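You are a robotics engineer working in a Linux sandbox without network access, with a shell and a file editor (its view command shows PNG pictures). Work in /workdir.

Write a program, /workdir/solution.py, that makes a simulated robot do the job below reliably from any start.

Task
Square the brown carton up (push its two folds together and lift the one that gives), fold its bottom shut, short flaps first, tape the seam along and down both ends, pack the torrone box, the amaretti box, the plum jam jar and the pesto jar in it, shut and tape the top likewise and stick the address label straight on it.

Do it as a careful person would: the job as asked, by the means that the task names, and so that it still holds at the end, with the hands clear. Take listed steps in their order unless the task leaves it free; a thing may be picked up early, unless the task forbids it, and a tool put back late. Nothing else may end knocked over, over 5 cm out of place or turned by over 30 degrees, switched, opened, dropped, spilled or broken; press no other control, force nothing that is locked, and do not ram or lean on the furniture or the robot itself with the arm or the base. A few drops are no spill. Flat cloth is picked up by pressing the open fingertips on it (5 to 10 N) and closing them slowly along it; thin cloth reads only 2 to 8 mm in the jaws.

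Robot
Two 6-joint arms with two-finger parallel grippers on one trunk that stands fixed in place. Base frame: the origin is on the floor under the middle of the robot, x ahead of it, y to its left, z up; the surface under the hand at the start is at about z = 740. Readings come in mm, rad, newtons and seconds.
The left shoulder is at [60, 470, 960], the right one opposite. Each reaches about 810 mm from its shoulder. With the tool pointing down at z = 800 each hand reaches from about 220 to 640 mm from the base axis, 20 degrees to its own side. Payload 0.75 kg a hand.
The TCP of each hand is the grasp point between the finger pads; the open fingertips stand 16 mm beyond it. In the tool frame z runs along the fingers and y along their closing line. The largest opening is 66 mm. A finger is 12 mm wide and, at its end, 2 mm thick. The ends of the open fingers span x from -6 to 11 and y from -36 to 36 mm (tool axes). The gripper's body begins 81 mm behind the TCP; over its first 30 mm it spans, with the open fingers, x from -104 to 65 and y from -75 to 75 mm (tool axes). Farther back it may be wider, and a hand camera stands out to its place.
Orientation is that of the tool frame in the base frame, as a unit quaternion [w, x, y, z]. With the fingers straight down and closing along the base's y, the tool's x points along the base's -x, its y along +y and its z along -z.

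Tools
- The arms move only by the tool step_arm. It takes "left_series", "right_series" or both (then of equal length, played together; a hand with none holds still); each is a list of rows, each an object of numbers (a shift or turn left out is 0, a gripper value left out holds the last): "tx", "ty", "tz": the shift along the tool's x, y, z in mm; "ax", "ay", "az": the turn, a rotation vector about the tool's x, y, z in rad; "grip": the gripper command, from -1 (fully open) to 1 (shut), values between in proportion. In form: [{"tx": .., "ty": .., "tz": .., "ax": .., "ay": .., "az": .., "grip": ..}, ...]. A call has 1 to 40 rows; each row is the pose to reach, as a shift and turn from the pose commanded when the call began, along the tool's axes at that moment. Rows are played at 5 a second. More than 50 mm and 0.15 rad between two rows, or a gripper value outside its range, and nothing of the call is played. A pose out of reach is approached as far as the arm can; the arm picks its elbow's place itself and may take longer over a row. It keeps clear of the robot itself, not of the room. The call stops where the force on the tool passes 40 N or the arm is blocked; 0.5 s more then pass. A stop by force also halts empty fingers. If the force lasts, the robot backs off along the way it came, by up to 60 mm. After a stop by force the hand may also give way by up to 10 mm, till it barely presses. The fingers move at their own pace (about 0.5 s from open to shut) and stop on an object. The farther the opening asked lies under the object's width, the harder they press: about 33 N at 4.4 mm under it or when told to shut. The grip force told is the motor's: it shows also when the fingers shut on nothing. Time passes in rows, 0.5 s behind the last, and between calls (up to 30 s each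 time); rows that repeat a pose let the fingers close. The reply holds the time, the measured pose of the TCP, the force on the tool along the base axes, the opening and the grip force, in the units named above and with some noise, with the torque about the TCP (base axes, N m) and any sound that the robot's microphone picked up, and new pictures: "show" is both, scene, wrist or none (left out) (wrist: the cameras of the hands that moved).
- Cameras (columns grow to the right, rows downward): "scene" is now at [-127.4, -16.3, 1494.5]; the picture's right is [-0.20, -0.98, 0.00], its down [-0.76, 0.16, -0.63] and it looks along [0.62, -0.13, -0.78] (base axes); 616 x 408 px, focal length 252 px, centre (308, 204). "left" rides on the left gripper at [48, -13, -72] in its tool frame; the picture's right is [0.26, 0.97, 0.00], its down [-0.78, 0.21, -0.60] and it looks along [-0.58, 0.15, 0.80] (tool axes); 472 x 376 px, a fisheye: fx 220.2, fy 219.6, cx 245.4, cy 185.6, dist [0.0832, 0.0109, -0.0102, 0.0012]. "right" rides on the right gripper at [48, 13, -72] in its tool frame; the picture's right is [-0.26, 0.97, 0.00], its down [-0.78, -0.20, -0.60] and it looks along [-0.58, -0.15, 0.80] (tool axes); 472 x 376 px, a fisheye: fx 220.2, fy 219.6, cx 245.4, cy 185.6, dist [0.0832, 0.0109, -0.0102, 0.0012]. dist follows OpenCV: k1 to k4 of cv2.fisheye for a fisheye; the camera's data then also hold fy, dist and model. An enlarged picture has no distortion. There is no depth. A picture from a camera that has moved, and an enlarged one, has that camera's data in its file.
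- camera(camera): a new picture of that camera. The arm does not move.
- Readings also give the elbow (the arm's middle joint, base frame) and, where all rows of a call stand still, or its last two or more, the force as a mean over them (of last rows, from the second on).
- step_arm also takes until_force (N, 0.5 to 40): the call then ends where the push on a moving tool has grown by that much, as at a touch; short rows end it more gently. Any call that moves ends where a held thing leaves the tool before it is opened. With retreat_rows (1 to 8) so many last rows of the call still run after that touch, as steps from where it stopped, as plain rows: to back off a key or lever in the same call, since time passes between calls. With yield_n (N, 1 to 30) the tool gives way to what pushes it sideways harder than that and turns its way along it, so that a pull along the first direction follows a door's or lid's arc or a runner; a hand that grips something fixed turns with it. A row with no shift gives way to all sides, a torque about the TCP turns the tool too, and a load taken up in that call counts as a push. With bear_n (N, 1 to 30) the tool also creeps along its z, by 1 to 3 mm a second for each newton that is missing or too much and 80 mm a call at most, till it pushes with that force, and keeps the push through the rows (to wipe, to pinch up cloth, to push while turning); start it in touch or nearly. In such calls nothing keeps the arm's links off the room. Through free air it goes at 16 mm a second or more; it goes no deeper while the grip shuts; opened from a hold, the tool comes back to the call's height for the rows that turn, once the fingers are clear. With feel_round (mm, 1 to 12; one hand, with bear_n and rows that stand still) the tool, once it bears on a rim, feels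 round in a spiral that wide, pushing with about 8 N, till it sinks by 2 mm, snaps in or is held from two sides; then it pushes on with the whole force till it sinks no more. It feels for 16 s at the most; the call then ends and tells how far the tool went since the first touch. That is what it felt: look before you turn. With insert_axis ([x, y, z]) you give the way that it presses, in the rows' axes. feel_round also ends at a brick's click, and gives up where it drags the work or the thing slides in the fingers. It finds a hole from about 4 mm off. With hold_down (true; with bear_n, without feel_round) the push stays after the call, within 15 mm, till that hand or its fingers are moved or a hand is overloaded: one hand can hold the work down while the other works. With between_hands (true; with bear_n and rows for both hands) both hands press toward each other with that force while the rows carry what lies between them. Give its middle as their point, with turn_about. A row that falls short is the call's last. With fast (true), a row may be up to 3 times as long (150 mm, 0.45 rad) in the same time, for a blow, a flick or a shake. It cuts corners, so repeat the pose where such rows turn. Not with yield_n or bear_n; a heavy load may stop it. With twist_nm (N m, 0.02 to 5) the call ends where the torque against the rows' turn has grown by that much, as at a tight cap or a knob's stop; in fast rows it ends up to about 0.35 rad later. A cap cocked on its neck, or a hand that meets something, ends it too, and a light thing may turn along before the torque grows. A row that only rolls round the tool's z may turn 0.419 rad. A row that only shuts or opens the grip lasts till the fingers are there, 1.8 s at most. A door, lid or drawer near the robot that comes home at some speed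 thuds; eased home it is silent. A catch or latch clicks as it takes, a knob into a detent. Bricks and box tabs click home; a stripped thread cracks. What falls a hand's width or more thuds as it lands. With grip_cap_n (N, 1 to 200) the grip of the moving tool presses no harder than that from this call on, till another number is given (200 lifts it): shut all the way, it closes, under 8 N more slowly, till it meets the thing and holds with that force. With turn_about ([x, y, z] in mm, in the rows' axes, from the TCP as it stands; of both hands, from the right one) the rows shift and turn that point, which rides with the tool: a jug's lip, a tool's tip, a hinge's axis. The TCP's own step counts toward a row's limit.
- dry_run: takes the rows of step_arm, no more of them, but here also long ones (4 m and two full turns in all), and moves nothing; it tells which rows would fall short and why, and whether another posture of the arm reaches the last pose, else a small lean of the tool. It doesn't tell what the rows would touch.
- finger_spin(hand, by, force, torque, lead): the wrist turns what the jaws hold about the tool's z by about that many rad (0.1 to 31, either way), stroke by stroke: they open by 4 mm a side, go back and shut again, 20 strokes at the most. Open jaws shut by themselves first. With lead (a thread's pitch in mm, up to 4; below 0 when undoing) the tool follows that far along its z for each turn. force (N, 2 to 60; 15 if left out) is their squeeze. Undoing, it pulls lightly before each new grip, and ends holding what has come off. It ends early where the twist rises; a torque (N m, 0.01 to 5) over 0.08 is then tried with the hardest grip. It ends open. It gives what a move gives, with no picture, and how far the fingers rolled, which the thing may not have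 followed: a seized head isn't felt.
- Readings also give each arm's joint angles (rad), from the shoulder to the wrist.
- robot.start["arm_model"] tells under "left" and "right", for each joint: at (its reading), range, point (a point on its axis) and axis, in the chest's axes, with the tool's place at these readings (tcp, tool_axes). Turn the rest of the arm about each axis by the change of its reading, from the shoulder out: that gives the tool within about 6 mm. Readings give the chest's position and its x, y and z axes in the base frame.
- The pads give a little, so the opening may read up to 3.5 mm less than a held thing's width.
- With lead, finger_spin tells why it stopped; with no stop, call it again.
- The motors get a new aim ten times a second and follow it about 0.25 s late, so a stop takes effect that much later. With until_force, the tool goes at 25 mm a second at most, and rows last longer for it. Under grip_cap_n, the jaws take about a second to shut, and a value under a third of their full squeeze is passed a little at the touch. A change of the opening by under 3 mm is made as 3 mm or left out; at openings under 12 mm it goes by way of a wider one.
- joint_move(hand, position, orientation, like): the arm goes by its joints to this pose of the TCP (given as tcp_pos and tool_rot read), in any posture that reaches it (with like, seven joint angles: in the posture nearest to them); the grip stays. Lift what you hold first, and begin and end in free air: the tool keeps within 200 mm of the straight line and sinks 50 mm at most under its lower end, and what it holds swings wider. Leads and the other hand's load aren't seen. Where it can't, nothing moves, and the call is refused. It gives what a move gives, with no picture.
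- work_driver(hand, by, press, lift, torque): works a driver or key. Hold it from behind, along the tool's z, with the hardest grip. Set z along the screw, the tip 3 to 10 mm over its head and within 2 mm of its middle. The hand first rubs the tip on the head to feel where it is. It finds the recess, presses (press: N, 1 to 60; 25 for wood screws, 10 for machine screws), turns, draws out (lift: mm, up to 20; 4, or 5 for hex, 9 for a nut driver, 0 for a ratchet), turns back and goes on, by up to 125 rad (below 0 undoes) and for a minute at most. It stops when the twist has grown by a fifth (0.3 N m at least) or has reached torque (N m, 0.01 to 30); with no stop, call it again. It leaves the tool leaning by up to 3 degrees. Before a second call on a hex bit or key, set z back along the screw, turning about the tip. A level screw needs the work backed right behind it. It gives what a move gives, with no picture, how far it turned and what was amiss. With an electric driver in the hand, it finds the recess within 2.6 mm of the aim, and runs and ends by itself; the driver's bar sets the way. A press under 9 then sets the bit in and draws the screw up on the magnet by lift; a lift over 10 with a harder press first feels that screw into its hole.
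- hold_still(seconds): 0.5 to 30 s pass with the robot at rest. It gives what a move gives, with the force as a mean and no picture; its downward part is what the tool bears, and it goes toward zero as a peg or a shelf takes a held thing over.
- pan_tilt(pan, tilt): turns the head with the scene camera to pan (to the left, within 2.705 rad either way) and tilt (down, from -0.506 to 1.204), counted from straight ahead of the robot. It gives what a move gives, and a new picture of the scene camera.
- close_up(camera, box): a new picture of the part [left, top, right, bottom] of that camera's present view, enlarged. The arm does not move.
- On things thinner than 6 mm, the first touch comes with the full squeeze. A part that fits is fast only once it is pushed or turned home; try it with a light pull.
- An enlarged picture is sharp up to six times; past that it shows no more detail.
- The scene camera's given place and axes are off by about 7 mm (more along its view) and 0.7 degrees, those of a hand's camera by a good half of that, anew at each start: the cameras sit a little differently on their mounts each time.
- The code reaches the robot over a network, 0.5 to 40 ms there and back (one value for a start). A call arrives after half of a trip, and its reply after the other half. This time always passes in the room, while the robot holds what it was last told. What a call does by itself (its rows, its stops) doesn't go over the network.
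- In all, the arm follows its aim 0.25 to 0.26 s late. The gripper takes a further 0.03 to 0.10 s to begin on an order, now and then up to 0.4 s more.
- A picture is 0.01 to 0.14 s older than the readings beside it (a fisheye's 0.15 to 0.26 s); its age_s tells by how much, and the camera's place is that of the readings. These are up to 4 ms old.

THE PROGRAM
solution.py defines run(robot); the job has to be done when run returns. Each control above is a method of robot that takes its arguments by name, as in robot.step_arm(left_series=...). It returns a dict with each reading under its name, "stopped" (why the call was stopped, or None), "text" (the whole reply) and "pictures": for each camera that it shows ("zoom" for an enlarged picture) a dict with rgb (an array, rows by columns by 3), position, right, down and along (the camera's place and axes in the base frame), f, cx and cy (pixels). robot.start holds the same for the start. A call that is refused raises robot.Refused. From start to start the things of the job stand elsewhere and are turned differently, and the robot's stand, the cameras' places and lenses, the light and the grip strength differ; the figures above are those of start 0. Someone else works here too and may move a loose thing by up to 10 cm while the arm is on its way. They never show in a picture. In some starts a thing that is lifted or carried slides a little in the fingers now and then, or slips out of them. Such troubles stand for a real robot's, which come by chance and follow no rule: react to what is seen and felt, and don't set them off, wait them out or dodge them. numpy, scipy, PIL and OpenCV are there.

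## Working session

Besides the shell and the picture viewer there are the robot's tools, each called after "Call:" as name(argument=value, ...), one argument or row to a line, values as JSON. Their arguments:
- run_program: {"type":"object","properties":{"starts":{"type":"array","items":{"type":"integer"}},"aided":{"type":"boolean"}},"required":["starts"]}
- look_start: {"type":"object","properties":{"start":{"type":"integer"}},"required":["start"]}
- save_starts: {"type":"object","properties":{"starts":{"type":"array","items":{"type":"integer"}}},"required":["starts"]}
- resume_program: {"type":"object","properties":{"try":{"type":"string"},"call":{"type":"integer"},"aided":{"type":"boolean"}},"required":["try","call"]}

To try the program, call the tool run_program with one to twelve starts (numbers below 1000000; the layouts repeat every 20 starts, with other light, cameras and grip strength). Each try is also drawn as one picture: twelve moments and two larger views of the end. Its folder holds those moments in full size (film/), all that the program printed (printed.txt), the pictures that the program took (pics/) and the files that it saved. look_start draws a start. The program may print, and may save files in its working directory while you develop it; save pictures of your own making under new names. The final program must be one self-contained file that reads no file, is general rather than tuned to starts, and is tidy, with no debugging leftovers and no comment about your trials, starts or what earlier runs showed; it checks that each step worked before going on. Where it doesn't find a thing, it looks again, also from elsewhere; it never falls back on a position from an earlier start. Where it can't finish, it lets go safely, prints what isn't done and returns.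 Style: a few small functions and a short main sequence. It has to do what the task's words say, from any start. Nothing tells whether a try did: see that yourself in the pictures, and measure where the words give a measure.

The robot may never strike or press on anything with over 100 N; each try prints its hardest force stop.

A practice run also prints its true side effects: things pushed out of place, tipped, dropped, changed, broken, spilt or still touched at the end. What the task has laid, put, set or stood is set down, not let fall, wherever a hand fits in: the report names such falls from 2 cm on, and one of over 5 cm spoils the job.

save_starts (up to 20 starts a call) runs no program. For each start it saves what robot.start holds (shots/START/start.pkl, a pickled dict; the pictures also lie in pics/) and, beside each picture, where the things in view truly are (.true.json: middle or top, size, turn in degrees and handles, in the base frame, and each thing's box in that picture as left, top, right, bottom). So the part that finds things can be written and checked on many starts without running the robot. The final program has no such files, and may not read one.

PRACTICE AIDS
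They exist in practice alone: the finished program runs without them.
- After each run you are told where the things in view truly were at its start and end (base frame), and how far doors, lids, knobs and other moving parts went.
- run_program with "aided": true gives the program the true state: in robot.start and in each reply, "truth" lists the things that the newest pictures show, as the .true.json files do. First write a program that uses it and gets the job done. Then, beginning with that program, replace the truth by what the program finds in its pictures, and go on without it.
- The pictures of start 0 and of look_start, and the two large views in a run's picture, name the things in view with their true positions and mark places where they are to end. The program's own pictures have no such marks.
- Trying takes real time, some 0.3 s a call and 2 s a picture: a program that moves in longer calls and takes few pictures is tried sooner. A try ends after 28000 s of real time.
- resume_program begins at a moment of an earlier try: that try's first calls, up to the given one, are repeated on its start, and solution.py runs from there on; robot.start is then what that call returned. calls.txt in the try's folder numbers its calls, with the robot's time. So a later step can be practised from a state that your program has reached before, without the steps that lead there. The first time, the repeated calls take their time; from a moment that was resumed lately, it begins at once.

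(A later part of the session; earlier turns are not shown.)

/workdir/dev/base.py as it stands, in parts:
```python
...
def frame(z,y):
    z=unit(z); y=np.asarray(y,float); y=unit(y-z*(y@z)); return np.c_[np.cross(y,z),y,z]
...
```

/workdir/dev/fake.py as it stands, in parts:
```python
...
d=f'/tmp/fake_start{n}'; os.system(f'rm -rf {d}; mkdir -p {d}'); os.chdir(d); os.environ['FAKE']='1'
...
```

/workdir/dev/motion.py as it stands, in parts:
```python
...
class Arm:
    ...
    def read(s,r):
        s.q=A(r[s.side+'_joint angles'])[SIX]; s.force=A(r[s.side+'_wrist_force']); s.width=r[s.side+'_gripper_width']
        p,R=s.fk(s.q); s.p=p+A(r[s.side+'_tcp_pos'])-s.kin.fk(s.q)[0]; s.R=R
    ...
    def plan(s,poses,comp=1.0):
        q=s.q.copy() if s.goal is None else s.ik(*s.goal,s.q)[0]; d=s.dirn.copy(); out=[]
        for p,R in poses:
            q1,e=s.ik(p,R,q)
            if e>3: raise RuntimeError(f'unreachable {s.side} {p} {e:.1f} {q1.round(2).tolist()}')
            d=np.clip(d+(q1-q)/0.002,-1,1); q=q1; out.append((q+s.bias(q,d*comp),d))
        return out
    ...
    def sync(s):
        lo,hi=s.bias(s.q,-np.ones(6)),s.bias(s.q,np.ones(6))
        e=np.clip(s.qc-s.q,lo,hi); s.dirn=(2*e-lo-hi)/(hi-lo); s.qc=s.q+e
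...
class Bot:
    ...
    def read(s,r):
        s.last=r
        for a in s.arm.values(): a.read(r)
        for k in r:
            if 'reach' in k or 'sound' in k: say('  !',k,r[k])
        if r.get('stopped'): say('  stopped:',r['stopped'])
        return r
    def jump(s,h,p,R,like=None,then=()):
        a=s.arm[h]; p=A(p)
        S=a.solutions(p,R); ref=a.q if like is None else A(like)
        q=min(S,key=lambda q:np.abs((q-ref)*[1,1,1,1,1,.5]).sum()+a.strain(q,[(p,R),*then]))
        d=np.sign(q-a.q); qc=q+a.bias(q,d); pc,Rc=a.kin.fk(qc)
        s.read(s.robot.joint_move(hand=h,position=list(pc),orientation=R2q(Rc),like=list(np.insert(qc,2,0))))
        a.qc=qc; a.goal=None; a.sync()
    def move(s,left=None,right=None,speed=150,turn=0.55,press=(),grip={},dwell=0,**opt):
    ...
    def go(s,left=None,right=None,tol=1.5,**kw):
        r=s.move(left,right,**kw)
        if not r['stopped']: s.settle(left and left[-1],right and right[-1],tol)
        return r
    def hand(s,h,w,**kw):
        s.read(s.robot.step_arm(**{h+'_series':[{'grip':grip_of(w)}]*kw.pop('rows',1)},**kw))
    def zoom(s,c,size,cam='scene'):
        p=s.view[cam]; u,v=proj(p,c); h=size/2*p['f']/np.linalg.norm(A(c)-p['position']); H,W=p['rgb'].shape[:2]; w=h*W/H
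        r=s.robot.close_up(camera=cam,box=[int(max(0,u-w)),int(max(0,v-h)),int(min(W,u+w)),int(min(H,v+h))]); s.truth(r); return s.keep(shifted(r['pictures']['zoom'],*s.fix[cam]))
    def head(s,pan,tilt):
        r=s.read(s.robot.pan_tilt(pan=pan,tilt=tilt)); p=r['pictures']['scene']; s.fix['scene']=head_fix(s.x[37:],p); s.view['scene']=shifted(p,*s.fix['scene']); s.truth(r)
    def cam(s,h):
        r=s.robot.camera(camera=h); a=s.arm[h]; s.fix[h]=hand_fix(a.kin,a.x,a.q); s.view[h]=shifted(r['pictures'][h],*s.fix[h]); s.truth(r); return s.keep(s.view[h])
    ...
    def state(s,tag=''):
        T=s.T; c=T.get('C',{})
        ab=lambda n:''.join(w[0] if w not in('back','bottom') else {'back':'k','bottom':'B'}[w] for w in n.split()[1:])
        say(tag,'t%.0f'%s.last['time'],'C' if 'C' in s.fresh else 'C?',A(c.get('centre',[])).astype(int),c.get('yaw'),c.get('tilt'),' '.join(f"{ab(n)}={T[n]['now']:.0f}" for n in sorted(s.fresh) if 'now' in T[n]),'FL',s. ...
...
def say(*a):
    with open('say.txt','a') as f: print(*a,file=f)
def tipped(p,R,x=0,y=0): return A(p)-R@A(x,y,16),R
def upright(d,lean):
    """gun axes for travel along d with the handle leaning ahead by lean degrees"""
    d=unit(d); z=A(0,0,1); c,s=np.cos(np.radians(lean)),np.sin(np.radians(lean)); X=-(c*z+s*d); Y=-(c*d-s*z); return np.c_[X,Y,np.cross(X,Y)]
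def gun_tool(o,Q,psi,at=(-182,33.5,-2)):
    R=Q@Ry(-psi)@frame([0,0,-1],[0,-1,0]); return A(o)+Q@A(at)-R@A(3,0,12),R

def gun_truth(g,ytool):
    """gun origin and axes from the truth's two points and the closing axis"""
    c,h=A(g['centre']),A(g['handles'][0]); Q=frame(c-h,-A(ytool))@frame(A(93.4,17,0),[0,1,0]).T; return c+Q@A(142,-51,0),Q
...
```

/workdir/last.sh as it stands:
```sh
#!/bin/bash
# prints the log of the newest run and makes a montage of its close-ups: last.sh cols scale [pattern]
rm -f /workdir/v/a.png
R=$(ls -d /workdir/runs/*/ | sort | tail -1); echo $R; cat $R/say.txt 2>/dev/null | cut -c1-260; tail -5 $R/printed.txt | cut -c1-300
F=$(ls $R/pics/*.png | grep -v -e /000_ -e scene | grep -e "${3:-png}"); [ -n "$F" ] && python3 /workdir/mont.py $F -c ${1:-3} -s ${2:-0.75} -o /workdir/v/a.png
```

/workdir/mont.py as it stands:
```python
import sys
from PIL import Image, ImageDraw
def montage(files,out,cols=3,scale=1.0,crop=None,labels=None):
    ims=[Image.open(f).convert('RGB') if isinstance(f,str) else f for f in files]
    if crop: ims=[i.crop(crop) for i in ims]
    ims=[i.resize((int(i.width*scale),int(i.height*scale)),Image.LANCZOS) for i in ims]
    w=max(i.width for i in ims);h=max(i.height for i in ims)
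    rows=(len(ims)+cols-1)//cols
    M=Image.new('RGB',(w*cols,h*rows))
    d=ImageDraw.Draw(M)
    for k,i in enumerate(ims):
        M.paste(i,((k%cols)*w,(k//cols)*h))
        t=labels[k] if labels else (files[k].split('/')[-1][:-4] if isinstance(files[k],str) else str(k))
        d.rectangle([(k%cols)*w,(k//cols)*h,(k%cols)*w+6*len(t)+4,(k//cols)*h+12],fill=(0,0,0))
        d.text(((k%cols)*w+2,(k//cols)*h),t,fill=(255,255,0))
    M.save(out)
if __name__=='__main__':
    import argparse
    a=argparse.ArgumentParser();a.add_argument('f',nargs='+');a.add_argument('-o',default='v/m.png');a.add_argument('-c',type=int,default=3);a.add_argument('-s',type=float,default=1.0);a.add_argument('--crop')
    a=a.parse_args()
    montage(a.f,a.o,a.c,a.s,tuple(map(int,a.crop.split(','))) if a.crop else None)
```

```bash
cd /workdir; cat dev/vision.py dev/calib.py; cat runs/020_start14/solution.py; cat runs/024_start14/solution.py; cat runs/024_start14/say.txt; cat runs/044_start14/say.txt
```

```text
from base import *
from scipy.optimize import least_squares
from scipy.ndimage import map_coordinates
TABLE=740.0
LEN,WID,THICK,FLAP=230.0,160.0,3.5,81.5
HALF={'long':55.6,'short':52.0}
CUBE=np.array([[i,j,k] for i in(-1,1) for j in(-1,1) for k in(-1,1)],float)
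def carton_boxes(R,t,theta=90,bottom=(0,0,0,0),top=(0,0,0,0)):
    """walls front,right,back,left, then per wall bottom and top flap. Frame: origin mid inner face of front wall; x right, y to top opening, z inward"""
    th=np.radians(theta); d=A(np.cos(th),0,np.sin(th))*WID; a,b=A(-LEN/2,0,0),A(LEN/2,0,0); v=A(0,1,0)
    ring=[a,b,b+d,a+d]; out=[]
    for i in range(4):
        p,q=ring[i],ring[(i+1)%4]; u=unit(q-p); n=np.cross(u,v); h=HALF['short' if i%2 else 'long']; w=np.linalg.norm(q-p)/2
        c=(p+q)/2-n*THICK/2; out.append((c,np.c_[u,v,n],A(w+1.5,h,THICK/2)))
        for s,ang in ((-1,bottom[i]),(1,top[i])):
            f=s*v*np.cos(np.radians(ang))+n*np.sin(np.radians(ang))
            out.append((c+s*h*v+f*FLAP/2,np.c_[u,f,np.cross(u,f)],A(w-1.5,FLAP/2,THICK/2)))
    C,M,H=map(np.array,zip(*out))
    return C@R.T+t,R@M,H
def hits(eye,X,boxes,grow=0.0):
    """fraction of the way from eye to each X at which the ray first meets a box (inf: none)"""
    C,M,H=boxes; o=np.einsum('bi,bij->bj',eye-C,M); d=np.einsum('ni,bij->nbj',X-eye,M); d=np.where(np.abs(d)<1e-9,1e-9,d)
    t1,t2=(-H-grow-o)/d,(H+grow-o)/d; near,far=np.minimum(t1,t2).max(2),np.maximum(t1,t2).min(2)
    return np.where((near<far)&(far>0),near,np.inf).min(1)
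def contour(eye,boxes,step=8.0,inner=False):
    """sample points of the outline seen from eye: box number, place in that box (-1..1), outward direction"""
    C,M,H=boxes; B=[];U=[];N=[]
    for b in range(len(C)):
        e=(eye-C[b])@M[b]
        for k in range(3):
            if H[b,k]<4: continue
            i,j=(k+1)%3,(k+2)%3; n=int(2*H[b,k]/step)+1
            for si in(-1,1):
                for sj in(-1,1):
                    if (si*e[i]>H[b,i])==(sj*e[j]>H[b,j]): continue
                    u=np.zeros((n,3)); u[:,i]=si; u[:,j]=sj; u[:,k]=(np.arange(n)+.5)/n*2-1
                    w=unit(np.cross(M[b][:,k],C[b]+M[b]@(u[0]*H[b])-eye)); w*=np.sign(w@(si*M[b][:,i]+sj*M[b][:,j]))
                    B.append(np.full(n,b));U.append(u);N.append(np.tile(w,(n,1)))
    B,U,N=map(np.concatenate,(B,U,N)); X=on_boxes(boxes,B,U)
    t=hits(eye,X+0.3*N,boxes); keep=(t>1) if inner else np.isinf(t)&np.isinf(hits(eye,X+6*N,boxes))
    return B[keep],U[keep],N[keep]
def on_boxes(boxes,B,U):
    C,M,H=boxes; return C[B]+np.einsum('nij,nj->ni',M[B],U*H[B])
def soft(pic):
    if 'soft' not in pic: pic['soft']=cv2.GaussianBlur(pic['rgb'].astype(np.float32),(0,0),0.7)
    return pic['soft']
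def warmth(c): return np.log((c[...,0]+8)/(c[...,2]+8))
def snap(pic,X,N,reach,inside,outside,gap=3):
    """for model points X with outward directions N: the strongest colour step across each within reach pixels"""
    u=proj(pic,X); n=proj(pic,X+N)-u
    t=proj(pic,X+np.cross(N,(X-pic['position'])/np.linalg.norm(X-pic['position'],axis=1)[:,None]))-u
    m=np.c_[t[:,1],-t[:,0]]; n=m*(np.sign(np.sum(m*n,1))/np.linalg.norm(m,axis=1))[:,None]
    s=np.arange(-reach-gap,reach+gap+.01,.25); P=(u[:,None]+s[None,:,None]*n[:,None]-.5).astype(np.float32)
    c=cv2.remap(soft(pic),P[...,0],P[...,1],cv2.INTER_LINEAR,borderValue=(np.nan,)*3); g=4*gap
    a,b=c[:,:-2*g],c[:,2*g:]; way=a-b; way/=np.linalg.norm(way,axis=2,keepdims=True)+1e-6
    step=np.sum((c[:,g-3:-g-3]-c[:,g+3:-g+3 or None])*way,2)
    ahead=((X-pic['position'])@pic['along']>20)[:,None]
    step=np.where(inside(a)&outside(b)&ahead&np.isfinite(step),step,0); k=step.argmax(1)
    return u+s[g:-g][k][:,None]*n,n,step.max(1)>6
is_card=lambda c:(warmth(c)>0.25)&(c[...,0]<1.55*c[...,1])&(c[...,0]>30)
is_table=lambda c:warmth(c)<-0.18
def shifted(pic,R,t):
    q=dict(pic); q['position']=R@pic['position']+t
    for k in ('right','down','along'): q[k]=R@pic[k]
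    return q
def boxsegs(boxes):
    S=[]
    for c,m,h in zip(*boxes):
        P=c+(CUBE*h)@m.T; S+=[(P[i],P[j]) for i in range(8) for j in range(i) if bin(i^j).count('1')==1]
    return S
from vision import *
SIX=[0,1,3,4,5,6]
# per arm: 6 joint offsets, 3 shift and 2 tilt of the mount, 6 of the hand camera
ARM_SD=A(1.2,.6,.6,4,2.5,1.5,5,5,4,.5,.5,3,3,6,.3,.3,.3); HEAD_SD=A(4,4,14,.5,.5,.5)
def true_tool(kin,x,q):
    p,R=kin.fk(q+np.radians(x[:6])); Rb=rv(np.radians([x[9],x[10],0])); o=kin.pt[0]
    return Rb@(p-o)+o+x[6:9],Rb@R
def hand_fix(kin,x,q):
    p0,R0=kin.fk(q); p,R=true_tool(kin,x,q); c=A(48,0,-72); Q=rv(np.radians(x[14:17]))
    D=R@Q@R0.T; return D,p+R@(c+x[11:14]-Q@c)-D@p0
def head_fix(x,pic):
    M=np.c_[pic['right'],pic['down'],pic['along']]; D=rv(M@np.radians(x[3:])); c=pic['position']
    return D,c+M@x[:3]-D@c
def flat_boxes(c): return carton_boxes(Rz(c[2]),A(c[0],c[1],TABLE+THICK),2.0)
def calibrate(kins,shots,flat,fixed=False,geo=None):
    """shots: (camera, q or full scene picture, picture)"""
    sl={'left':slice(3,20),'right':slice(20,37),'scene':slice(37,43)}
    sd=np.r_[[.01]*3 if fixed else [30,30,5],ARM_SD,ARM_SD,HEAD_SD]; x0=np.r_[flat,np.zeros(40)]; x=x0.copy()
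    def seen(s,x):
        cam,q,pic=s; return shifted(pic,*(head_fix(x[sl[cam]],q) if cam=='scene' else hand_fix(kins[cam],x[sl[cam]],q)))
    for s in shots: soft(s[2])
    for reach in (5,3,1.5,.8,.5):
        boxes=flat_boxes(x); obs=[]
        for s in shots:
            p=seen(s,x); B,U,N=contour(p['position'],boxes,10); X=on_boxes(boxes,B,U)
            uv,n,ok=snap(p,X,N,max(2,round(np.radians(reach)*p['f'])),is_card,is_table); obs.append((B[ok],U[ok],uv[ok],n[ok]))
        def miss(k,x,boxes):
            B,U,uv,n=obs[k]; return np.sum((proj(seen(shots[k],x),on_boxes(boxes,B,U))-uv)*n,1)*min(1,450/shots[k][2]['f'])
        for it in range(3):
            Hs=np.diag(1/sd**2); g=(x-x0)/sd**2; res=[]; bx=[flat_boxes(x+0.01*np.eye(43)[i]) for i in range(3)]; boxes=flat_boxes(x)
            for k,s in enumerate(shots):
                r=miss(k,x,boxes); idx=np.r_[0:3,sl[s[0]]]; res.append(r)
                J=np.array([(miss(k,x+0.01*np.eye(43)[i],bx[i] if i<3 else boxes)-r)/0.01 for i in idx]).T
                w=1/(1+(r/max(.5,reach*.7))**2); Hs[np.ix_(idx,idx)]+=J.T@(J*w[:,None]); g[idx]+=J.T@(w*r)
            x=x-np.linalg.solve(Hs,g)
    return x,res,np.sqrt(np.diag(np.linalg.inv(Hs))),[seen(s,x) for s in shots]
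def look_poses(kin,side,centre,n,seed=0):
    rng=np.random.default_rng(seed); sg=1 if side=='left' else -1; out=[]
    for _ in range(6000):
        p=A(rng.uniform(270,500),centre[1]+sg*rng.uniform(-100,300),rng.uniform(900,1050))
        z=unit(A(0,-sg*.35,-1)+rng.normal(0,.5,3)*[1,1,0]); R=frame(z,Rz(rng.uniform(-180,180))@A(0,1,0))
        eye=p+R@A(48,-13*sg,-72)
        if unit(centre-eye)@(R@unit([-.31,.08*sg,1.01]))<0.94 or z[2]>-.45 or np.linalg.norm(centre-eye)>480 or p[2]+(R@A(-104,0,-95))[2]<900: continue
        w=p-200*z-kin.pt[1]; q,e=kin.ik(p,R,A(np.arctan2(w[1],w[0])*kin.ax[0][2],.3,1.5,0,1,0),25)
        if e<1 and np.all(q>kin.rng[:,0]+.3) and np.all(q<kin.rng[:,1]-.3) and q[4]>.3 and abs(q[3])<1.8: out.append(q)
        if len(out)>=4*n: break
    pick=[out.pop(0)]
    while len(pick)<n and out: pick.append(out.pop(int(np.argmax([min(np.linalg.norm((q-o)*[3,2,2,1.5,1.5,.7]) for o in pick) for q in out]))))
    return sorted(pick,key=lambda q:q[5]*np.sign(pick[0][5]))
import sys; sys.path.insert(0,'/workdir/dev')
from motion import *
def run(robot):
    b=Bot(Log(robot)); Q=Rz(10); o=A(419,-396,769)+Q@A(142,-51,0)
    b.jump('left',(280,480,1080),DOWN); b.head(-0.4,0.85)
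    p,R=gun_tool(o,Q,0); R=Rz(-7)@R
    say([q.round(2).tolist() for q in b.R.solutions(p,R)],[q.round(2).tolist() for q in b.R.solutions(p,Rz(14)@R)])
    b.jump('right',p+[0,0,120],R); b.hand('right',45)
    def look(t,c=None):
        b.read(b.robot.hold_still(seconds=1)); b.zoom(b.R.p-[0,0,60] if c is None else c,480); b.cam('right'); g=b.T.get('red tape gun')
        say(t,[g[k] for k in ('centre','yaw','tilt','handles')] if g else '-','tcp',b.R.p,'F',b.R.force,b.last['right_wrist_torque'],b.R.width,b.R.q.round(2).tolist())
    b.go(right=[(p+[0,0,40],R)]); b.go(right=[(p,R)],speed=60)
    b.hand('right',0,rows=5); look('shut')
    b.move(right=[(p+Q@A(182*(1-np.cos(t)),0,182*np.sin(t)),R) for t in np.radians([10,20,30,40,50])],speed=60); look('50')
    b.move(right=[(b.R.p+[-20,0,110],R)],speed=60); look('up')
    p=b.R.p
    b.move(right=[(p+[-40,60,0],Rz(70)@R),(p+[-60,140,0],Rz(140)@R)]); look('yawed')
import sys; sys.path.insert(0,'/workdir/dev')
from motion import *
def run(robot):
    b=Bot(Log(robot)); b.head(-0.4,0.85); a=b.R
    o,Q=gun_truth(b.T['red tape gun'],a.R[:,1]); og,Qg=a.R.T@(o-a.p),a.R.T@Q; a.load=(0.3,og+Qg@A(-120,45,0)); a.sync()
    tool=lambda o,Q:(A(o)-Q@Qg.T@og,Q@Qg.T)
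    def look(t,c=None,size=170):
        b.read(b.robot.hold_still(seconds=.5)); o=a.p+a.R@og; b.cam('left'); b.zoom(o+[10,0,10],size,'left'); g=b.T.get('red tape gun')
        say(t,'true',gun_truth(g,a.R[:,1])[0] if g else '-','o',o,'roll %.1f'%np.degrees((a.R@Qg)[2,2]),'F',a.force,b.last['right_wrist_torque'])
    p,R=a.p,a.R; d=A(-1,0,0)
    b.move(right=[(p+[0,0,20],Rz(-60)@R),tool((395,-150,830),upright(d,20))])
    b.aim('left',(480,200,950),(385,15,760))
    G=lambda x,z,l,y=15:tool((x,y,z),upright(d,l))
    for x,l,dz in ((390,20,6),(390,42,14)):
        b.go(right=[G(x,785,l)]); b.go(right=[G(x,768,l)],speed=30)
        b.move(right=[G(x,762-dz,l)],speed=20,press=('right',),dwell=8); look(('press',l))
        b.move(right=[G(x-25,762-dz,l)],speed=15,press=('right',)); look('25')
        b.move(right=[G(x-60,762-dz,l)],speed=15,press=('right',))
        b.move(right=[G(x-70,795,l)],speed=30); look('lifted')
('press', 20) true [393.2  20.9 762.2] o [393.8  19.3 762.9] roll -0.8 F [ 0.4 -0.3  3.8] [-0.25, -0.2, -0.1]
25 true [372.1  17.7 762.2] o [372.4  17.4 763. ] roll -0.7 F [ 5.9  5.4 -1.8] [-0.01, 0.05, 0.11]
lifted true [322.1  15.7 792.1] o [323.1  13.7 793.3] roll 0.0 F [ 1.8 -0.4 -9.1] [0.05, 0.19, 0.06]
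[ 1.2  0.3  1.6 -0.1  0.6  1.2] [0.6 0.6 0.9 0.6 1.3 0.5]
30 t224 C [285 -48 876] -93.0 90 kBf=14 ktf=0 kw=92 fBf=12 ftf=1 lBf=94 lw=88 rBf=95 rw=88 FL [-11.   8.  -2.] FR [15.  5.  2.]
     tips [289.2 -58.3 989.2] [441.3 -61.2 994.3]
60 t226 C [292 -47 876] -93.0 90 kBf=51 ktf=5 kw=92 fBf=35 ftf=-1 lBf=94 lw=88 rBf=95 rw=88 FL [-10.   4.   3.] FR [10.  4.  5.]
     tips [313.7 -61.7 975. ] [410.  -53.9 978.6]
100 t227 C [296 -45 876] -93.0 90 kBf=90 ktf=6 kw=92 fBf=82 ftf=-1 lBf=94 lw=88 rBf=95 rw=88 FL [-1. -5. 10.] FR [ 2. -3. 11.]
     tips [336.5 -60.9 942.7] [393.2 -50.  935.2]
free t242 C [295 -43 876] -93.0 90 kBf=53 kw=92 fBf=51 lBf=94 ltf=0 lw=88 rBf=95 rtf=-0 rw=88 FL [ 4. -6.  1.] FR [7. 4. 1.]
     tips [ 312.7  102.1 1037.2] [ 421.7 -198.1 1039.7]
[376.  -51.  931.6]
hold t249 C [295 -43 876] -93.0 90 kBf=86 kw=92 fBf=86 ftf=0 lBf=94 ltf=0 lw=88 rBf=95 rw=88 FL [ 1. -2. 10.] FR [6. 3. 1.]
     tips [379.1  21.5 942.8] [ 420.9 -198.6 1039.9]
[0.7 0.3 1.7 1.1 0.7 1.5]
```

View /workdir/start0/pics/000_scene.png

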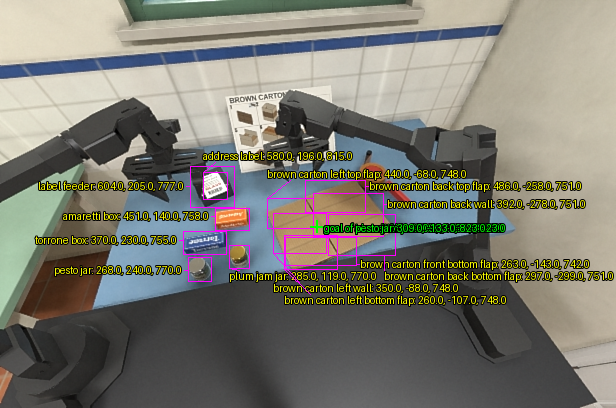

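```bash
cd /workdir; cat start0/pics/000_scene.true.json 2>/dev/null | head -c 5000 || ls start0/pics; ls start0/pics; python3 - <<'E'
import json
j=json.load(open('/workdir/shots/14/pics/000_scene.true.json'))
for t in (j if isinstance(j,list) else j.get('things')): print(t)
E
```

```text
000_left.json
000_left.png
000_right.json
000_right.png
000_scene.json
000_scene.png
{'name': 'brown carton', 'centre': [395.0, -20.0, 742.0], 'size': [230.0, 111.0, 4.0], 'yaw': -90.0, 'tilt': 0, 'foot_top_z': [740.0, 743.0]}
{'name': 'torrone box', 'centre': [360.0, 195.0, 755.0], 'size': [130.0, 45.0, 30.0], 'yaw': -89.0, 'tilt': 0, 'foot_top_z': [740.0, 770.0], 'box': [267, 219, 310, 241]}
{'name': 'brown carton inside', 'top': [345.0, -20.0, 823.0], 'size': [218.0, 148.0], 'yaw': -90.0}
{'name': 'amaretti box', 'centre': [443.0, 190.0, 758.0], 'size': [110.0, 55.0, 36.0], 'yaw': -89.0, 'tilt': 0, 'foot_top_z': [740.0, 776.0], 'box': [279, 198, 314, 222]}
{'name': 'plum jam jar', 'centre': [271.0, 140.0, 770.0], 'size': [54.0, 54.0, 60.0], 'yaw': -75.0, 'tilt': 0, 'foot_top_z': [740.0, 800.0], 'box': [290, 242, 308, 266]}
{'name': 'pesto jar', 'centre': [370.0, 320.0, 770.0], 'size': [54.0, 54.0, 60.0], 'yaw': 120.0, 'tilt': 0, 'foot_top_z': [740.0, 800.0], 'box': [244, 207, 262, 229]}
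{'name': 'address label', 'centre': [555.0, 190.0, 815.0], 'size': [76.0, 114.0, 0.0], 'yaw': -90.0, 'tilt': 0, 'foot_top_z': [814.0, 816.0], 'box': [290, 163, 318, 189]}
{'name': 'brown carton left bottom flap', 'centre': [303.0, 15.0, 748.0], 'handles': [[270.0, -11.0, 749.0]], 'moves': 'turns', 'axis': [0.0, -1.0, 0.03], 'pivot': [343.0, 15.0, 748.0], 'now': 0.0, 'shut_open': [90.0, 0.0], 'box': [314, 241, 369, 274]}
{'name': 'brown carton front bottom flap', 'centre': [299.0, -20.0, 742.0], 'handles': [[266.0, 17.0, 742.0]], 'moves': 'turns', 'axis': [0.0, 1.0, 0.0], 'pivot': [339.0, -20.0, 742.0], 'now': 0.0, 'shut_open': [90.0, 0.0], 'box': [314, 252, 391, 282]}
{'name': 'brown carton back bottom flap', 'centre': [299.0, -180.0, 751.0], 'handles': [[266.0, -217.0, 751.0]], 'moves': 'turns', 'axis': [0.0, -1.0, 0.0], 'pivot': [339.0, -180.0, 751.0], 'now': 0.0, 'shut_open': [90.0, 0.0], 'box': [369, 251, 451, 292]}
{'name': 'brown carton left wall', 'centre': [395.0, 15.0, 748.0], 'moves': 'turns', 'axis': [-1.0, 0.0, 0.0], 'pivot': [395.0, -65.0, 749.0], 'now': 2.0, 'shut_open': [90.0, 0.0], 'box': [318, 216, 372, 250]}
{'name': 'brown carton back wall', 'centre': [395.0, -180.0, 751.0], 'moves': 'turns', 'axis': [-1.0, 0.0, 0.0], 'pivot': [395.0, -295.0, 749.0], 'now': 178.0, 'shut_open': [90.0, 0.0], 'box': [369, 222, 450, 266]}
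{'name': 'brown carton left top flap', 'centre': [487.0, 15.0, 748.0], 'handles': [[520.0, 15.0, 748.0]], 'moves': 'turns', 'axis': [0.0, 1.0, -0.03], 'pivot': [447.0, 15.0, 748.0], 'now': 0.0, 'shut_open': [90.0, 0.0], 'box': [326, 198, 373, 223]}
{'name': 'brown carton front top flap', 'centre': [491.0, -20.0, 742.0], 'handles': [[524.0, -20.0, 742.0]], 'moves': 'turns', 'axis': [0.0, -1.0, 0.0], 'pivot': [451.0, -20.0, 742.0], 'now': 0.0, 'shut_open': [90.0, 0.0], 'box': [372, 205, 375, 222]}
{'name': 'label feeder', 'centre': [581.0, 190.0, 777.0], 'size': [120.0, 118.0, 75.0], 'yaw': -90.0, 'tilt': 0, 'foot_top_z': [740.0, 815.0], 'box': [286, 158, 325, 197]}
{'name': 'brown carton back top flap', 'centre': [491.0, -180.0, 751.0], 'handles': [[524.0, -180.0, 751.0]], 'moves': 'turns', 'axis': [0.0, 1.0, 0.0], 'pivot': [451.0, -180.0, 751.0], 'now': 0.0, 'shut_open': [90.0, 0.0], 'box': [374, 204, 445, 234]}
```

```bash
cd /workdir; ls runs/020_start14/pics runs/024_start14/pics runs/044_start14/pics runs/044_start14; ls v; tail -3 runs/044_start14/calls.txt | cut -c1-200; grep -n "gun" -i runs/044_start14/printed.txt | head
```

```text
runs/020_start14/pics:
000_left.json
000_left.png
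000_right.json
000_right.png
000_scene.json
000_scene.png
002_scene.json
002_scene.png
011_zoom.json
011_zoom.png
012_right.json
012_right.png
016_zoom.json
016_zoom.png
017_right.json
017_right.png
020_zoom.json
020_zoom.png
021_right.json
021_right.png
025_zoom.json
025_zoom.png
026_right.json
026_right.png

runs/024_start14/pics:
022_scene.json
022_scene.png
033_left.json
033_left.png
034_zoom.json
034_zoom.png
037_left.json
037_left.png
038_zoom.json
038_zoom.png
043_left.json
043_left.png
044_zoom.json
044_zoom.png

runs/044_start14:
calls.txt
film
film.png
log.pkl
p001.pkl
p002.pkl
p003.pkl
p004.pkl
p005.pkl
pics
printed.txt
say.txt
solution.py

runs/044_start14/pics:
175_scene.json
175_scene.png
182_zoom.json
182_zoom.png
184_zoom.json
184_zoom.png
187_zoom.json
187_zoom.png
192_zoom.json
192_zoom.png
197_zoom.json
197_zoom.png
a.png
b.png
lay.png
m.png
156 246.5 s step_arm
157 248.7 s step_arm
158 248.7 s close_up
```

```bash
cd /workdir; python3 mont.py $(ls runs/024_start14/pics/*zoom*.png | head -3) $(ls runs/020_start14/pics/*zoom*.png | head -3) -c 3 -s 0.9 -o v/a.png
```

```text
(no output)
```

View /workdir/v/a.png

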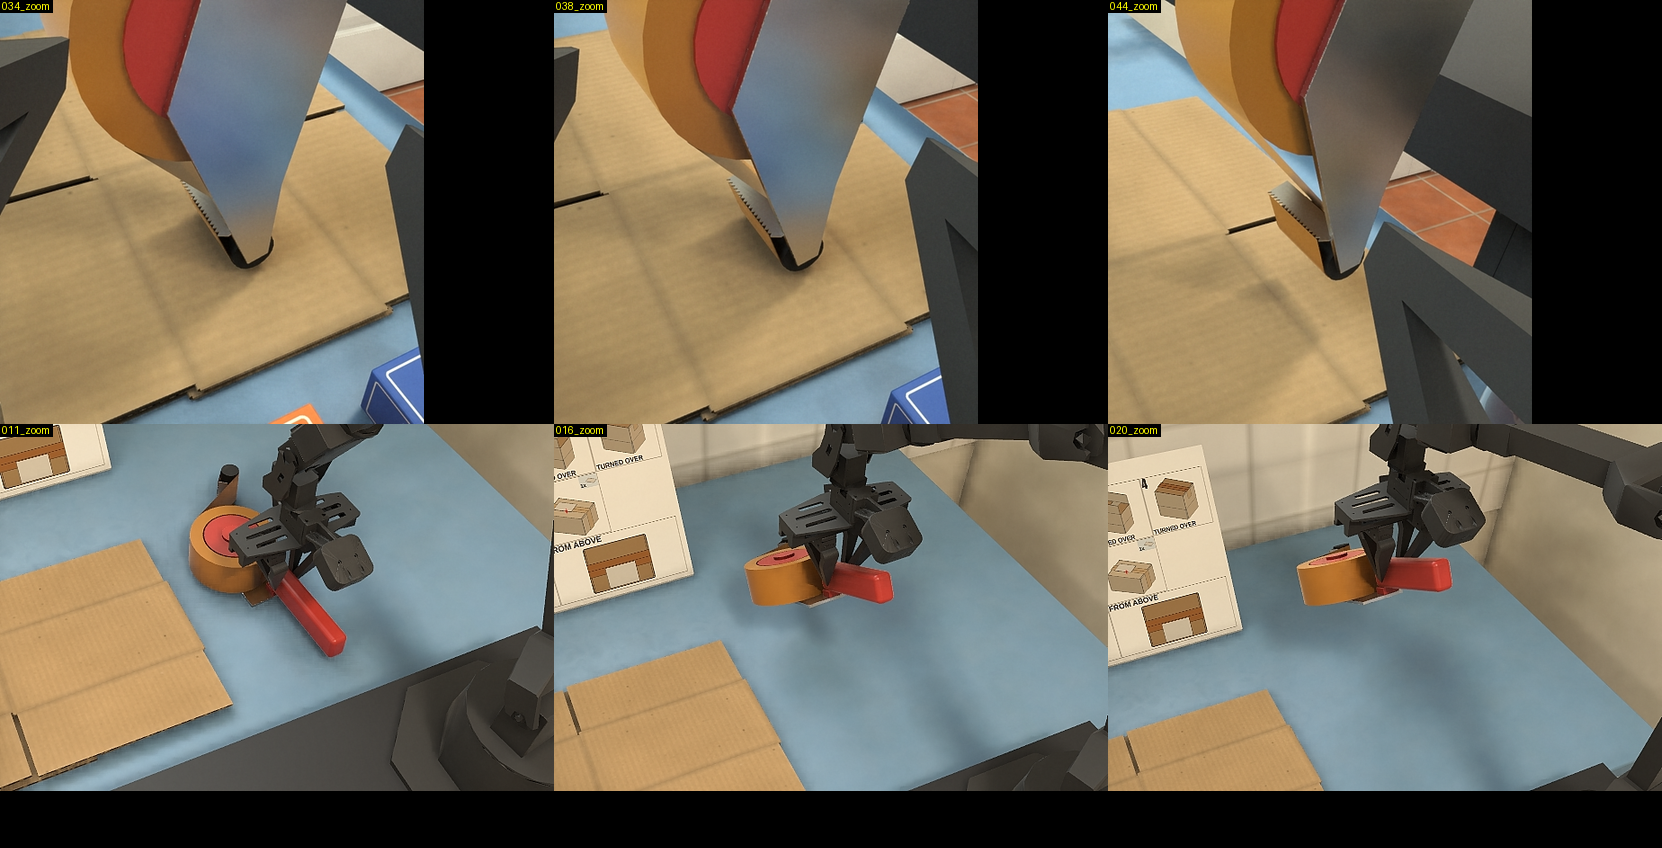

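```bash
cd /workdir
cat > solution.py <<'E'
import sys; sys.path.insert(0,'/workdir/dev')
from motion import *
def run(robot):
    b=Bot(Log(robot)); b.head(-0.4,0.85); a=b.R; both=('left','right')
    c=A(376,-51,931.6); RH=Rx(-50)@frame([0,0,-1],[-1,0,0]); H=lambda z:tipped(c+[0,80,z],RH,-2)
    b.L.goal=H(-8); b.L.qc,b.L.dirn=b.L.plan([b.L.goal])[0]
    b.move([H(-13)],press=both)
    g=b.T['red tape gun']; Q=Rz(g['yaw']); o=A(g['centre'][:2]+[769])+Q@A(142,-51,0); say(g)
    p,R=gun_tool(o,Q,0); R=Rz(-7)@R
    b.hand('right',45); b.jump('right',p+[0,0,200],R,like=[-0.3,0.3,1.6,0,1.2,-3+2.9],then=[(p,R),(p+[0,0,200],Rz(-60)@R)]); say(a.q)
    b.go(right=[(p+[0,0,40],R)]); b.go(right=[(p,R)],speed=60)
    b.hand('right',0,rows=5)
    b.move(right=[(p+Q@A(182*(1-np.cos(t)),0,182*np.sin(t)),R) for t in np.radians([10,20,30,40,50])],speed=60)
    b.move(right=[(a.p+[-20,0,110],R)],speed=60); b.head(-0.4,0.85)
    if 'FAKE' in os.environ: o,Q=a.p+Q@Ry(32)@A(182,-33.5,0),Q@Ry(32)
    else: o,Q=gun_truth(b.T['red tape gun'],a.R[:,1])
    og,Qg=a.R.T@(o-a.p),a.R.T@Q; a.load=(0.3,og+Qg@A(-120,45,0)); a.sync(); say(og,Qg.round(3).tolist())
    tool=lambda o,Q:(A(o)-Q@Qg.T@og,Q@Qg.T); d=A(.052,.9986,0)
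    G=lambda u,z,l:tool(c+d*u+[0,0,1.8+z],upright(d,l))
    b.move(right=[(a.p+[-60,0,40],Rz(-20)@R),G(-260,0,-10)]); say(a.q)
    b.go(right=[G(-160,-55,-10)]); say(a.q)
    b.zoom(c+[0,-100,50],500); b.state('ready'); b.cam('right')
    say(gun_truth(b.T['red tape gun'],a.R[:,1]),a.p+a.R@og)
E
python3 dev/fake.py 044_start14 157; cat /tmp/fake_start14/say.txt
```

```text
Traceback (most recent call last):
  File "/workdir/dev/fake.py", line 40, in <module>
    F=Fake(start,n,list(T.values())); runpy.run_path('/workdir/solution.py')['run'](F); print('fake ok',F.n,'calls %.0f s'%F.t)
                                      ~~~~~~~~~~~~~~~~~~~~~~~~~~~~~~~~~~~~~~~~~~~~~^^^
  File "/workdir/solution.py", line 8, in run
    g=b.T['red tape gun']; Q=Rz(g['yaw']); o=A(g['centre'][:2]+[769])+Q@A(142,-51,0); say(g)
      ~~~^^^^^^^^^^^^^^^^
KeyError: 'red tape gun'
cat: /tmp/fake_start14/say.txt: No such file or directory
```

```bash
cd /workdir; sed -i "s/g=b.T\['red tape gun'\]; Q=/g=b.T.get('red tape gun',{'yaw':11,'centre':[417,-532,769]}); Q=/; s/^    say(gun_truth/    if 'FAKE' not in os.environ: say(gun_truth/" solution.py; python3 dev/fake.py 044_start14 157; cat /tmp/fake_start14/say.txt
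```

```text
{'yaw': 11, 'centre': [417, -532, 769]}
[-0.3 -0.   1.9 -0.   1.3  2.8]
[156.6  14.4  97.6] [[0.838, -0.119, 0.532], [-0.104, -0.993, -0.059], [0.535, -0.006, -0.845]]Traceback (most recent call last):
  File "/workdir/dev/fake.py", line 40, in <module>
    F=Fake(start,n,list(T.values())); runpy.run_path('/workdir/solution.py')['run'](F); print('fake ok',F.n,'calls %.0f s'%F.t)
                                      ~~~~~~~~~~~~~~~~~~~~~~~~~~~~~~~~~~~~~~~~~~~~~^^^
  File "/workdir/solution.py", line 20, in run
    b.move(right=[(a.p+[-60,0,40],Rz(-20)@R),G(-260,0,-10)]); say(a.q)
    ~~~~~~^^^^^^^^^^^^^^^^^^^^^^^^^^^^^^^^^^^^^^^^^^^^^^^^^^
  File "/workdir/dev/motion.py", line 89, in move
    plans={h:s.arm[h].plan(P[h]) for h in P}; N=len(next(iter(P.values())))
             ~~~~~~~~~~~~~^^^^^^
  File "/workdir/dev/motion.py", line 45, in plan
    if e>3: raise RuntimeError(f'unreachable {s.side} {p} {e:.1f} {q1.round(2).tolist()}')
            ^^^^^^^^^^^^^^^^^^^^^^^^^^^^^^^^^^^^^^^^^^^^^^^^^^^^^^^^^^^^^^^^^^^^^^^^^^^^^^
RuntimeError: unreachable right [ 377.7 -545.8 1060.6] 10.2 [-0.22, -0.09, 1.67, -0.01, 1.59, 3.03]
```

```bash
cd /workdir; python3 - <<'E'
s=open('solution.py').read()
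s=s.replace("b.move(right=[(a.p+[-60,0,40],Rz(-20)@R),G(-260,0,-10)])","b.move(right=[(a.p+[0,0,20],Rz(80)@R),(a.p+[0,40,40],Rz(170)@R),G(-260,0,-10)])")
s=s.replace(",like=[-0.3,0.3,1.6,0,1.2,-3+2.9],then=[(p,R),(p+[0,0,200],Rz(-60)@R)]",",then=[(p,R),(p+[0,0,200],Rz(90)@R),(p+[0,0,200],Rz(170)@R)]")
open('solution.py','w').write(s)
E
python3 dev/fake.py 044_start14 157; cat /tmp/fake_start14/say.txt
```

```text
fake ok 21 calls 29 s
{'yaw': 11, 'centre': [417, -532, 769]}
[-0.3 -0.   1.9 -0.   1.3  2.8]
[156.6  14.4  97.6] [[0.838, -0.119, 0.532], [-0.104, -0.993, -0.059], [0.535, -0.006, -0.845]]
[ 0.6 -0.7  2.3 -0.7  0.7  1.2]
[ 0.9 -0.4  2.3 -1.1  0.8  1.8]
ready t29 C [295 -43 876] -93.0 90 kBf=86 ktf=2 kw=92 fBf=86 ftf=0 lBf=94 ltf=0 lw=88 rBf=95 rtf=-0 rw=88 FL [0. 0. 0.] FR [0. 0. 0.]
```

Call:
resume_program(
  try="044_start14",
  call=157,
  aided=true,
)

```text
start 14: the program ran to its end; ended at 276 s after 15 calls; force stops 0; side effects: gift carton back bottom is still touched; gift carton front bottom is still touched; gift gun is still touched; picture: runs/045_start14/film.png
truly, at the start (base frame, mm): brown carton middle [395.0, -20.0, 742.0], turned -90.0 degrees; torrone box middle [360.0, 195.0, 755.0], turned -89.0 degrees; brown carton inside top [345.0, -20.0, 823.0], turned -90.0 degrees; amaretti box middle [443.0, 190.0, 758.0], turned -89.0 degrees; plum jam jar middle [271.0, 140.0, 770.0], turned -75.0 degrees; pesto jar middle [370.0, 320.0, 770.0], turned 120.0 degrees; address label middle [555.0, 190.0, 815.0], turned -90.0 degrees; brown carton left bottom flap middle [303.0, 15.0, 748.0], turned to 0.0 degrees (shut 90.0, open 0.0); brown carton front bottom flap middle [299.0, -20.0, 742.0], turned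 to 0.0 degrees (shut 90.0, open 0.0); brown carton back bottom flap middle [299.0, -180.0, 751.0], turned to 0.0 degrees (shut 90.0, open 0.0); brown carton left wall middle [395.0, 15.0, 748.0], turned to 2.0 degrees (shut 90.0, open 0.0); brown carton back wall middle [395.0, -180.0, 751.0], turned to 178.0 degrees (shut 90.0, open 0.0); brown carton left top flap middle [487.0, 15.0, 748.0], turned to 0.0 degrees (shut 90.0, open 0.0); brown carton front top flap middle [491.0, -20.0, 742.0], turned to 0.0 degrees (shut 90.0, open 0.0); label feeder middle [581.0, 190.0, 777.0], turned -90.0 degrees; brown carton back top flap middle [491.0, -180.0, 751.0], turned to 0.0 degrees (shut 90.0, open 0.0)
truly, at the end (base frame, mm): brown carton middle [295.0, -43.0, 876.0], turned -93.0 degrees; torrone box middle [280.0, 309.0, 755.0], turned -89.0 degrees; brown carton inside top [376.0, -48.0, 926.0], turned -93.0 degrees; amaretti box middle [477.0, 341.0, 758.0], turned -88.0 degrees; plum jam jar middle [258.0, 401.0, 770.0], turned -77.0 degrees; pesto jar middle [371.0, 419.0, 770.0], turned 120.0 degrees; address label middle [563.0, 197.0, 815.0], turned -101.0 degrees; brown carton left bottom flap middle [379.0, 25.0, 926.0], turned to 93.5 degrees (shut 90.0, open 0.0); brown carton left wall middle [383.0, 66.0, 876.0], turned to 87.6 degrees (shut 90.0, open 0.0); red tape gun middle [366.0, -282.0, 1010.0], turned 82.0 degrees; brown carton front bottom flap middle [335.0, -45.0, 932.0], turned to 90.4 degrees (shut 90.0, open 0.0); brown carton back bottom flap middle [417.0, -57.0, 932.0], turned to 90.4 degrees (shut 90.0, open 0.0); brown carton back wall middle [458.0, -59.0, 876.0], turned to 92.4 degrees (shut 90.0, open 0.0); brown carton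 right bottom flap middle [373.0, -127.0, 925.0], turned to 94.7 degrees (shut 90.0, open 0.0); brown carton left top flap middle [383.0, 66.0, 784.0], turned to 0.0 degrees (shut 90.0, open 0.0); brown carton front top flap middle [295.0, -43.0, 780.0], turned to 0.3 degrees (shut 90.0, open 0.0)
truly, parts that move: brown carton left bottom flap turns from 90 (shut) to 0 (open) degrees: 0 at the start, 0 to 93.6 on the way, 93.5 at the end; brown carton front bottom flap turns from 90 (shut) to 0 (open) degrees: 0 at the start, 0 to 90.4 on the way, 90.4 at the end; brown carton back bottom flap turns from 90 (shut) to 0 (open) degrees: 0 at the start, 0 to 90.4 on the way, 90.4 at the end; brown carton left wall turns from 90 (shut) to 0 (open) degrees: 2 at the start, 2 to 88.2 on the way, 87.6 at the end; brown carton back wall turns from 90 (shut) to 0 (open) degrees: 178 at the start, 91.8 to 178 on the way, 92.4 at the end; brown carton left top flap turns from 90 (shut) to 0 (open) degrees: 0 at the start, 0 to 0 on the way, 0 at the end; brown carton front top flap turns from 90 (shut) to 0 (open) degrees: 0 at the start, -1.3 to 2.1 on the way, 0.3 at the end; brown carton back top flap turns from 90 (shut) to 0 (open) degrees: 0 at the start, 0 to 6.2 on the way, 2.1 at the end
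```

```bash
cd /workdir; ./last.sh 2 1.0; tail -4 runs/045*/calls.txt
```

```text
/workdir/runs/045_start14/
{'yaw': 11, 'centre': [417, -532, 769]}
[-0.3 -0.   1.9 -0.   1.3  2.8]
[150.9  32.9 118. ] [[0.807, 0.002, 0.59], [0.003, -1.0, -0.0], [0.59, 0.002, -0.807]]
[ 0.5 -0.7  2.2 -0.6  0.8  0.9]
[ 0.9 -0.4  2.2 -1.   0.8  1.6]
ready t276 C [295 -43 876] -93.0 90 kBf=90 kw=92 fBf=90 ftf=0 lBf=94 ltf=0 lw=88 rBf=95 FL [ 0. -1. 17.] FR [-2. -5. -7.]
(array([ 371.6, -206.5,  879.5]), array([[ 0. , -0.1, -1. ],
       [ 0.2, -1. ,  0.1],
       [-1. , -0.2, -0. ]])) [ 370.5 -208.9  880.2]
169 275.0 s step_arm
170 276.3 s step_arm
171 276.3 s close_up
172 276.4 s camera
```

View /workdir/v/a.png

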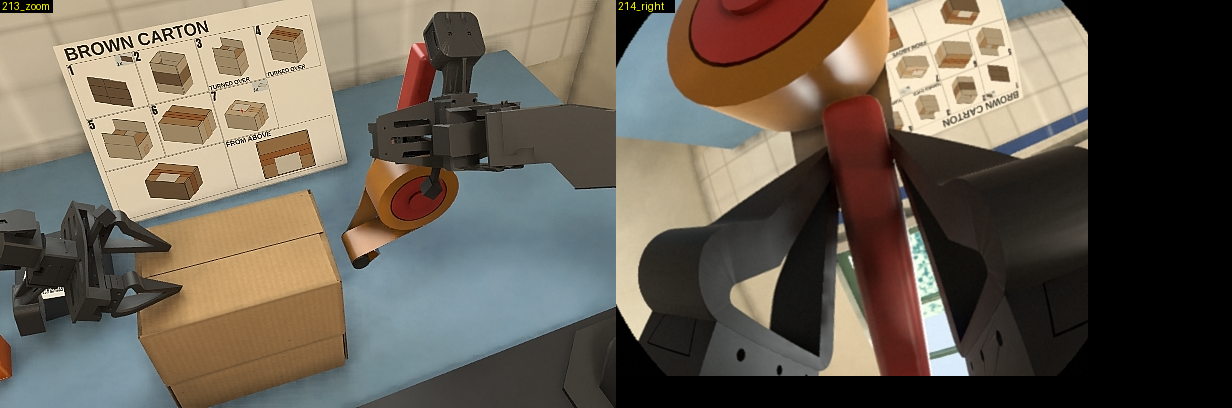

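```bash
cd /workdir; cat > dev/gunx.py <<'E'
from motion import *
both=('left','right'); c=A(376,-51,931.6); d=A(.052,.9986,0); RH=Rx(-50)@frame([0,0,-1],[-1,0,0]); H=lambda z,u=80:tipped(c+[0,u,z],RH,-2)
og=A(150.9,32.9,118.); Qg=Rot.from_matrix([[0.807, 0.002, 0.59], [0.003, -1.0, -0.0], [0.59, 0.002, -0.807]]).as_matrix()
tool=lambda o,Q:(A(o)-Q@Qg.T@og,Q@Qg.T)
G=lambda u,z,l,x=0:tool(c+d*u+[x,0,1.8+z],upright(d,l))
def setgoal(a,g): a.goal=g; a.qc,a.dirn=a.plan([g])[0]
def begin(robot):
    b=Bot(Log(robot)); b.R.load=(0.3,og+Qg@A(-120,45,0)); b.R.sync(); b.head(-0.2,0.85); return b
def look(b,t,size=330,at=(0,-40,10)):
    b.zoom(c+at,size); b.state(t); a=b.R; f=lambda o:A((o-c)@d,o[2]-c[2]-1.8,(o-c)@A(d[1],-d[0],0))
    g=b.T.get('red tape gun'); o,Q=gun_truth(g,a.R[:,1]) if g else (c,np.eye(3))
    say('     roller u,z,x: true',f(o),'read',f(a.p+a.R@og),'lean %.1f'%np.degrees(np.arcsin(-Q[:,0]@d)),'roll %.1f'%np.degrees(Q[2,2]),[n for n in b.fresh if 'tape' in n and 'gun' not in n])
E
cat > solution.py <<'E'
import sys; sys.path.insert(0,'/workdir/dev')
from gunx import *
def run(robot):
    b=begin(robot); setgoal(b.L,H(-13))
    m=lambda w,**k:b.move(right=w,press=both,**{'speed':30,**k})
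    m([G(-120,-55,-10)],dwell=5); look(b,'touch')
    m([G(-120,-5,-10)]); look(b,'up')
    m([G(-120,2,-10),G(-112,4,-10),G(-100,4,-5)]); look(b,'corner')
    m([G(-30,4,10)]); look(b,'top')
E
python3 dev/fake.py 045_start14 170
```

```text
fake ok 9 calls 12 s
```

Call:
resume_program(
  try="045_start14",
  call=170,
  aided=true,
)

```text
start 14: the program ran to its end; ended at 290 s after 9 calls; force stops 0; side effects: gift carton back bottom is still touched; gift carton front bottom is still touched; gift gun is still touched; picture: runs/046_start14/film.png
truly, at the start (base frame, mm): brown carton middle [395.0, -20.0, 742.0], turned -90.0 degrees; torrone box middle [360.0, 195.0, 755.0], turned -89.0 degrees; brown carton inside top [345.0, -20.0, 823.0], turned -90.0 degrees; amaretti box middle [443.0, 190.0, 758.0], turned -89.0 degrees; plum jam jar middle [271.0, 140.0, 770.0], turned -75.0 degrees; pesto jar middle [370.0, 320.0, 770.0], turned 120.0 degrees; address label middle [555.0, 190.0, 815.0], turned -90.0 degrees; brown carton left bottom flap middle [303.0, 15.0, 748.0], turned to 0.0 degrees (shut 90.0, open 0.0); brown carton front bottom flap middle [299.0, -20.0, 742.0], turned to 0.0 degrees (shut 90.0, open 0.0); brown carton back bottom flap middle [299.0, -180.0, 751.0], turned to 0.0 degrees (shut 90.0, open 0.0); brown carton left wall middle [395.0, 15.0, 748.0], turned to 2.0 degrees (shut 90.0, open 0.0); brown carton back wall middle [395.0, -180.0, 751.0], turned to 178.0 degrees (shut 90.0, open 0.0); brown carton left top flap middle [487.0, 15.0, 748.0], turned to 0.0 degrees (shut 90.0, open 0.0); brown carton front top flap middle [491.0, -20.0, 742.0], turned to 0.0 degrees (shut 90.0, open 0.0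); label feeder middle [581.0, 190.0, 777.0], turned -90.0 degrees; brown carton back top flap middle [491.0, -180.0, 751.0], turned to 0.0 degrees (shut 90.0, open 0.0)
truly, at the end (base frame, mm): brown carton middle [294.0, -43.0, 876.0], turned -93.0 degrees; torrone box middle [280.0, 309.0, 755.0], turned -89.0 degrees; brown carton inside top [376.0, -48.0, 926.0], turned -93.0 degrees; amaretti box middle [477.0, 341.0, 758.0], turned -88.0 degrees; plum jam jar middle [258.0, 401.0, 770.0], turned -77.0 degrees; pesto jar middle [371.0, 419.0, 770.0], turned 120.0 degrees; address label middle [563.0, 197.0, 815.0], turned -101.0 degrees; brown carton left bottom flap middle [378.0, 25.0, 926.0], turned to 93.5 degrees (shut 90.0, open 0.0); brown carton left wall middle [382.0, 66.0, 876.0], turned to 87.6 degrees (shut 90.0, open 0.0); red tape gun middle [376.0, -102.0, 1093.0], turned -93.0 degrees; brown carton front bottom flap middle [335.0, -45.0, 932.0], turned to 90.4 degrees (shut 90.0, open 0.0); brown carton back bottom flap middle [416.0, -56.0, 932.0], turned to 90.4 degrees (shut 90.0, open 0.0); brown carton back wall middle [457.0, -59.0, 876.0], turned to 92.4 degrees (shut 90.0, open 0.0); brown carton right bottom flap middle [372.0, -127.0, 925.0], turned to 94.7 degrees (shut 90.0, open 0.0); brown carton left top flap middle [382.0, 66.0, 784.0], turned to 0.0 degrees (shut 90.0, open 0.0); brown carton front top flap middle [295.0, -43.0, 780.0], turned to 1.0 degrees (shut 90.0, open 0.0)
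truly, parts that move: brown carton left bottom flap turns from 90 (shut) to 0 (open) degrees: 0 at the start, 0 to 93.5 on the way, 93.5 at the end; brown carton front bottom flap turns from 90 (shut) to 0 (open) degrees: 0 at the start, 0 to 90.4 on the way, 90.4 at the end; brown carton back bottom flap turns from 90 (shut) to 0 (open) degrees: 0 at the start, 0 to 90.4 on the way, 90.4 at the end; brown carton left wall turns from 90 (shut) to 0 (open) degrees: 2 at the start, 2 to 87.6 on the way, 87.6 at the end; brown carton back wall turns from 90 (shut) to 0 (open) degrees: 178 at the start, 92.4 to 178 on the way, 92.4 at the end; brown carton left top flap turns from 90 (shut) to 0 (open) degrees: 0 at the start, 0 to 0 on the way, 0 at the end; brown carton front top flap turns from 90 (shut) to 0 (open) degrees: 0 at the start, 0 to 1 on the way, 1 at the end; brown carton back top flap turns from 90 (shut) to 0 (open) degrees: 0 at the start, 0 to 0 on the way, 0 at the end
```

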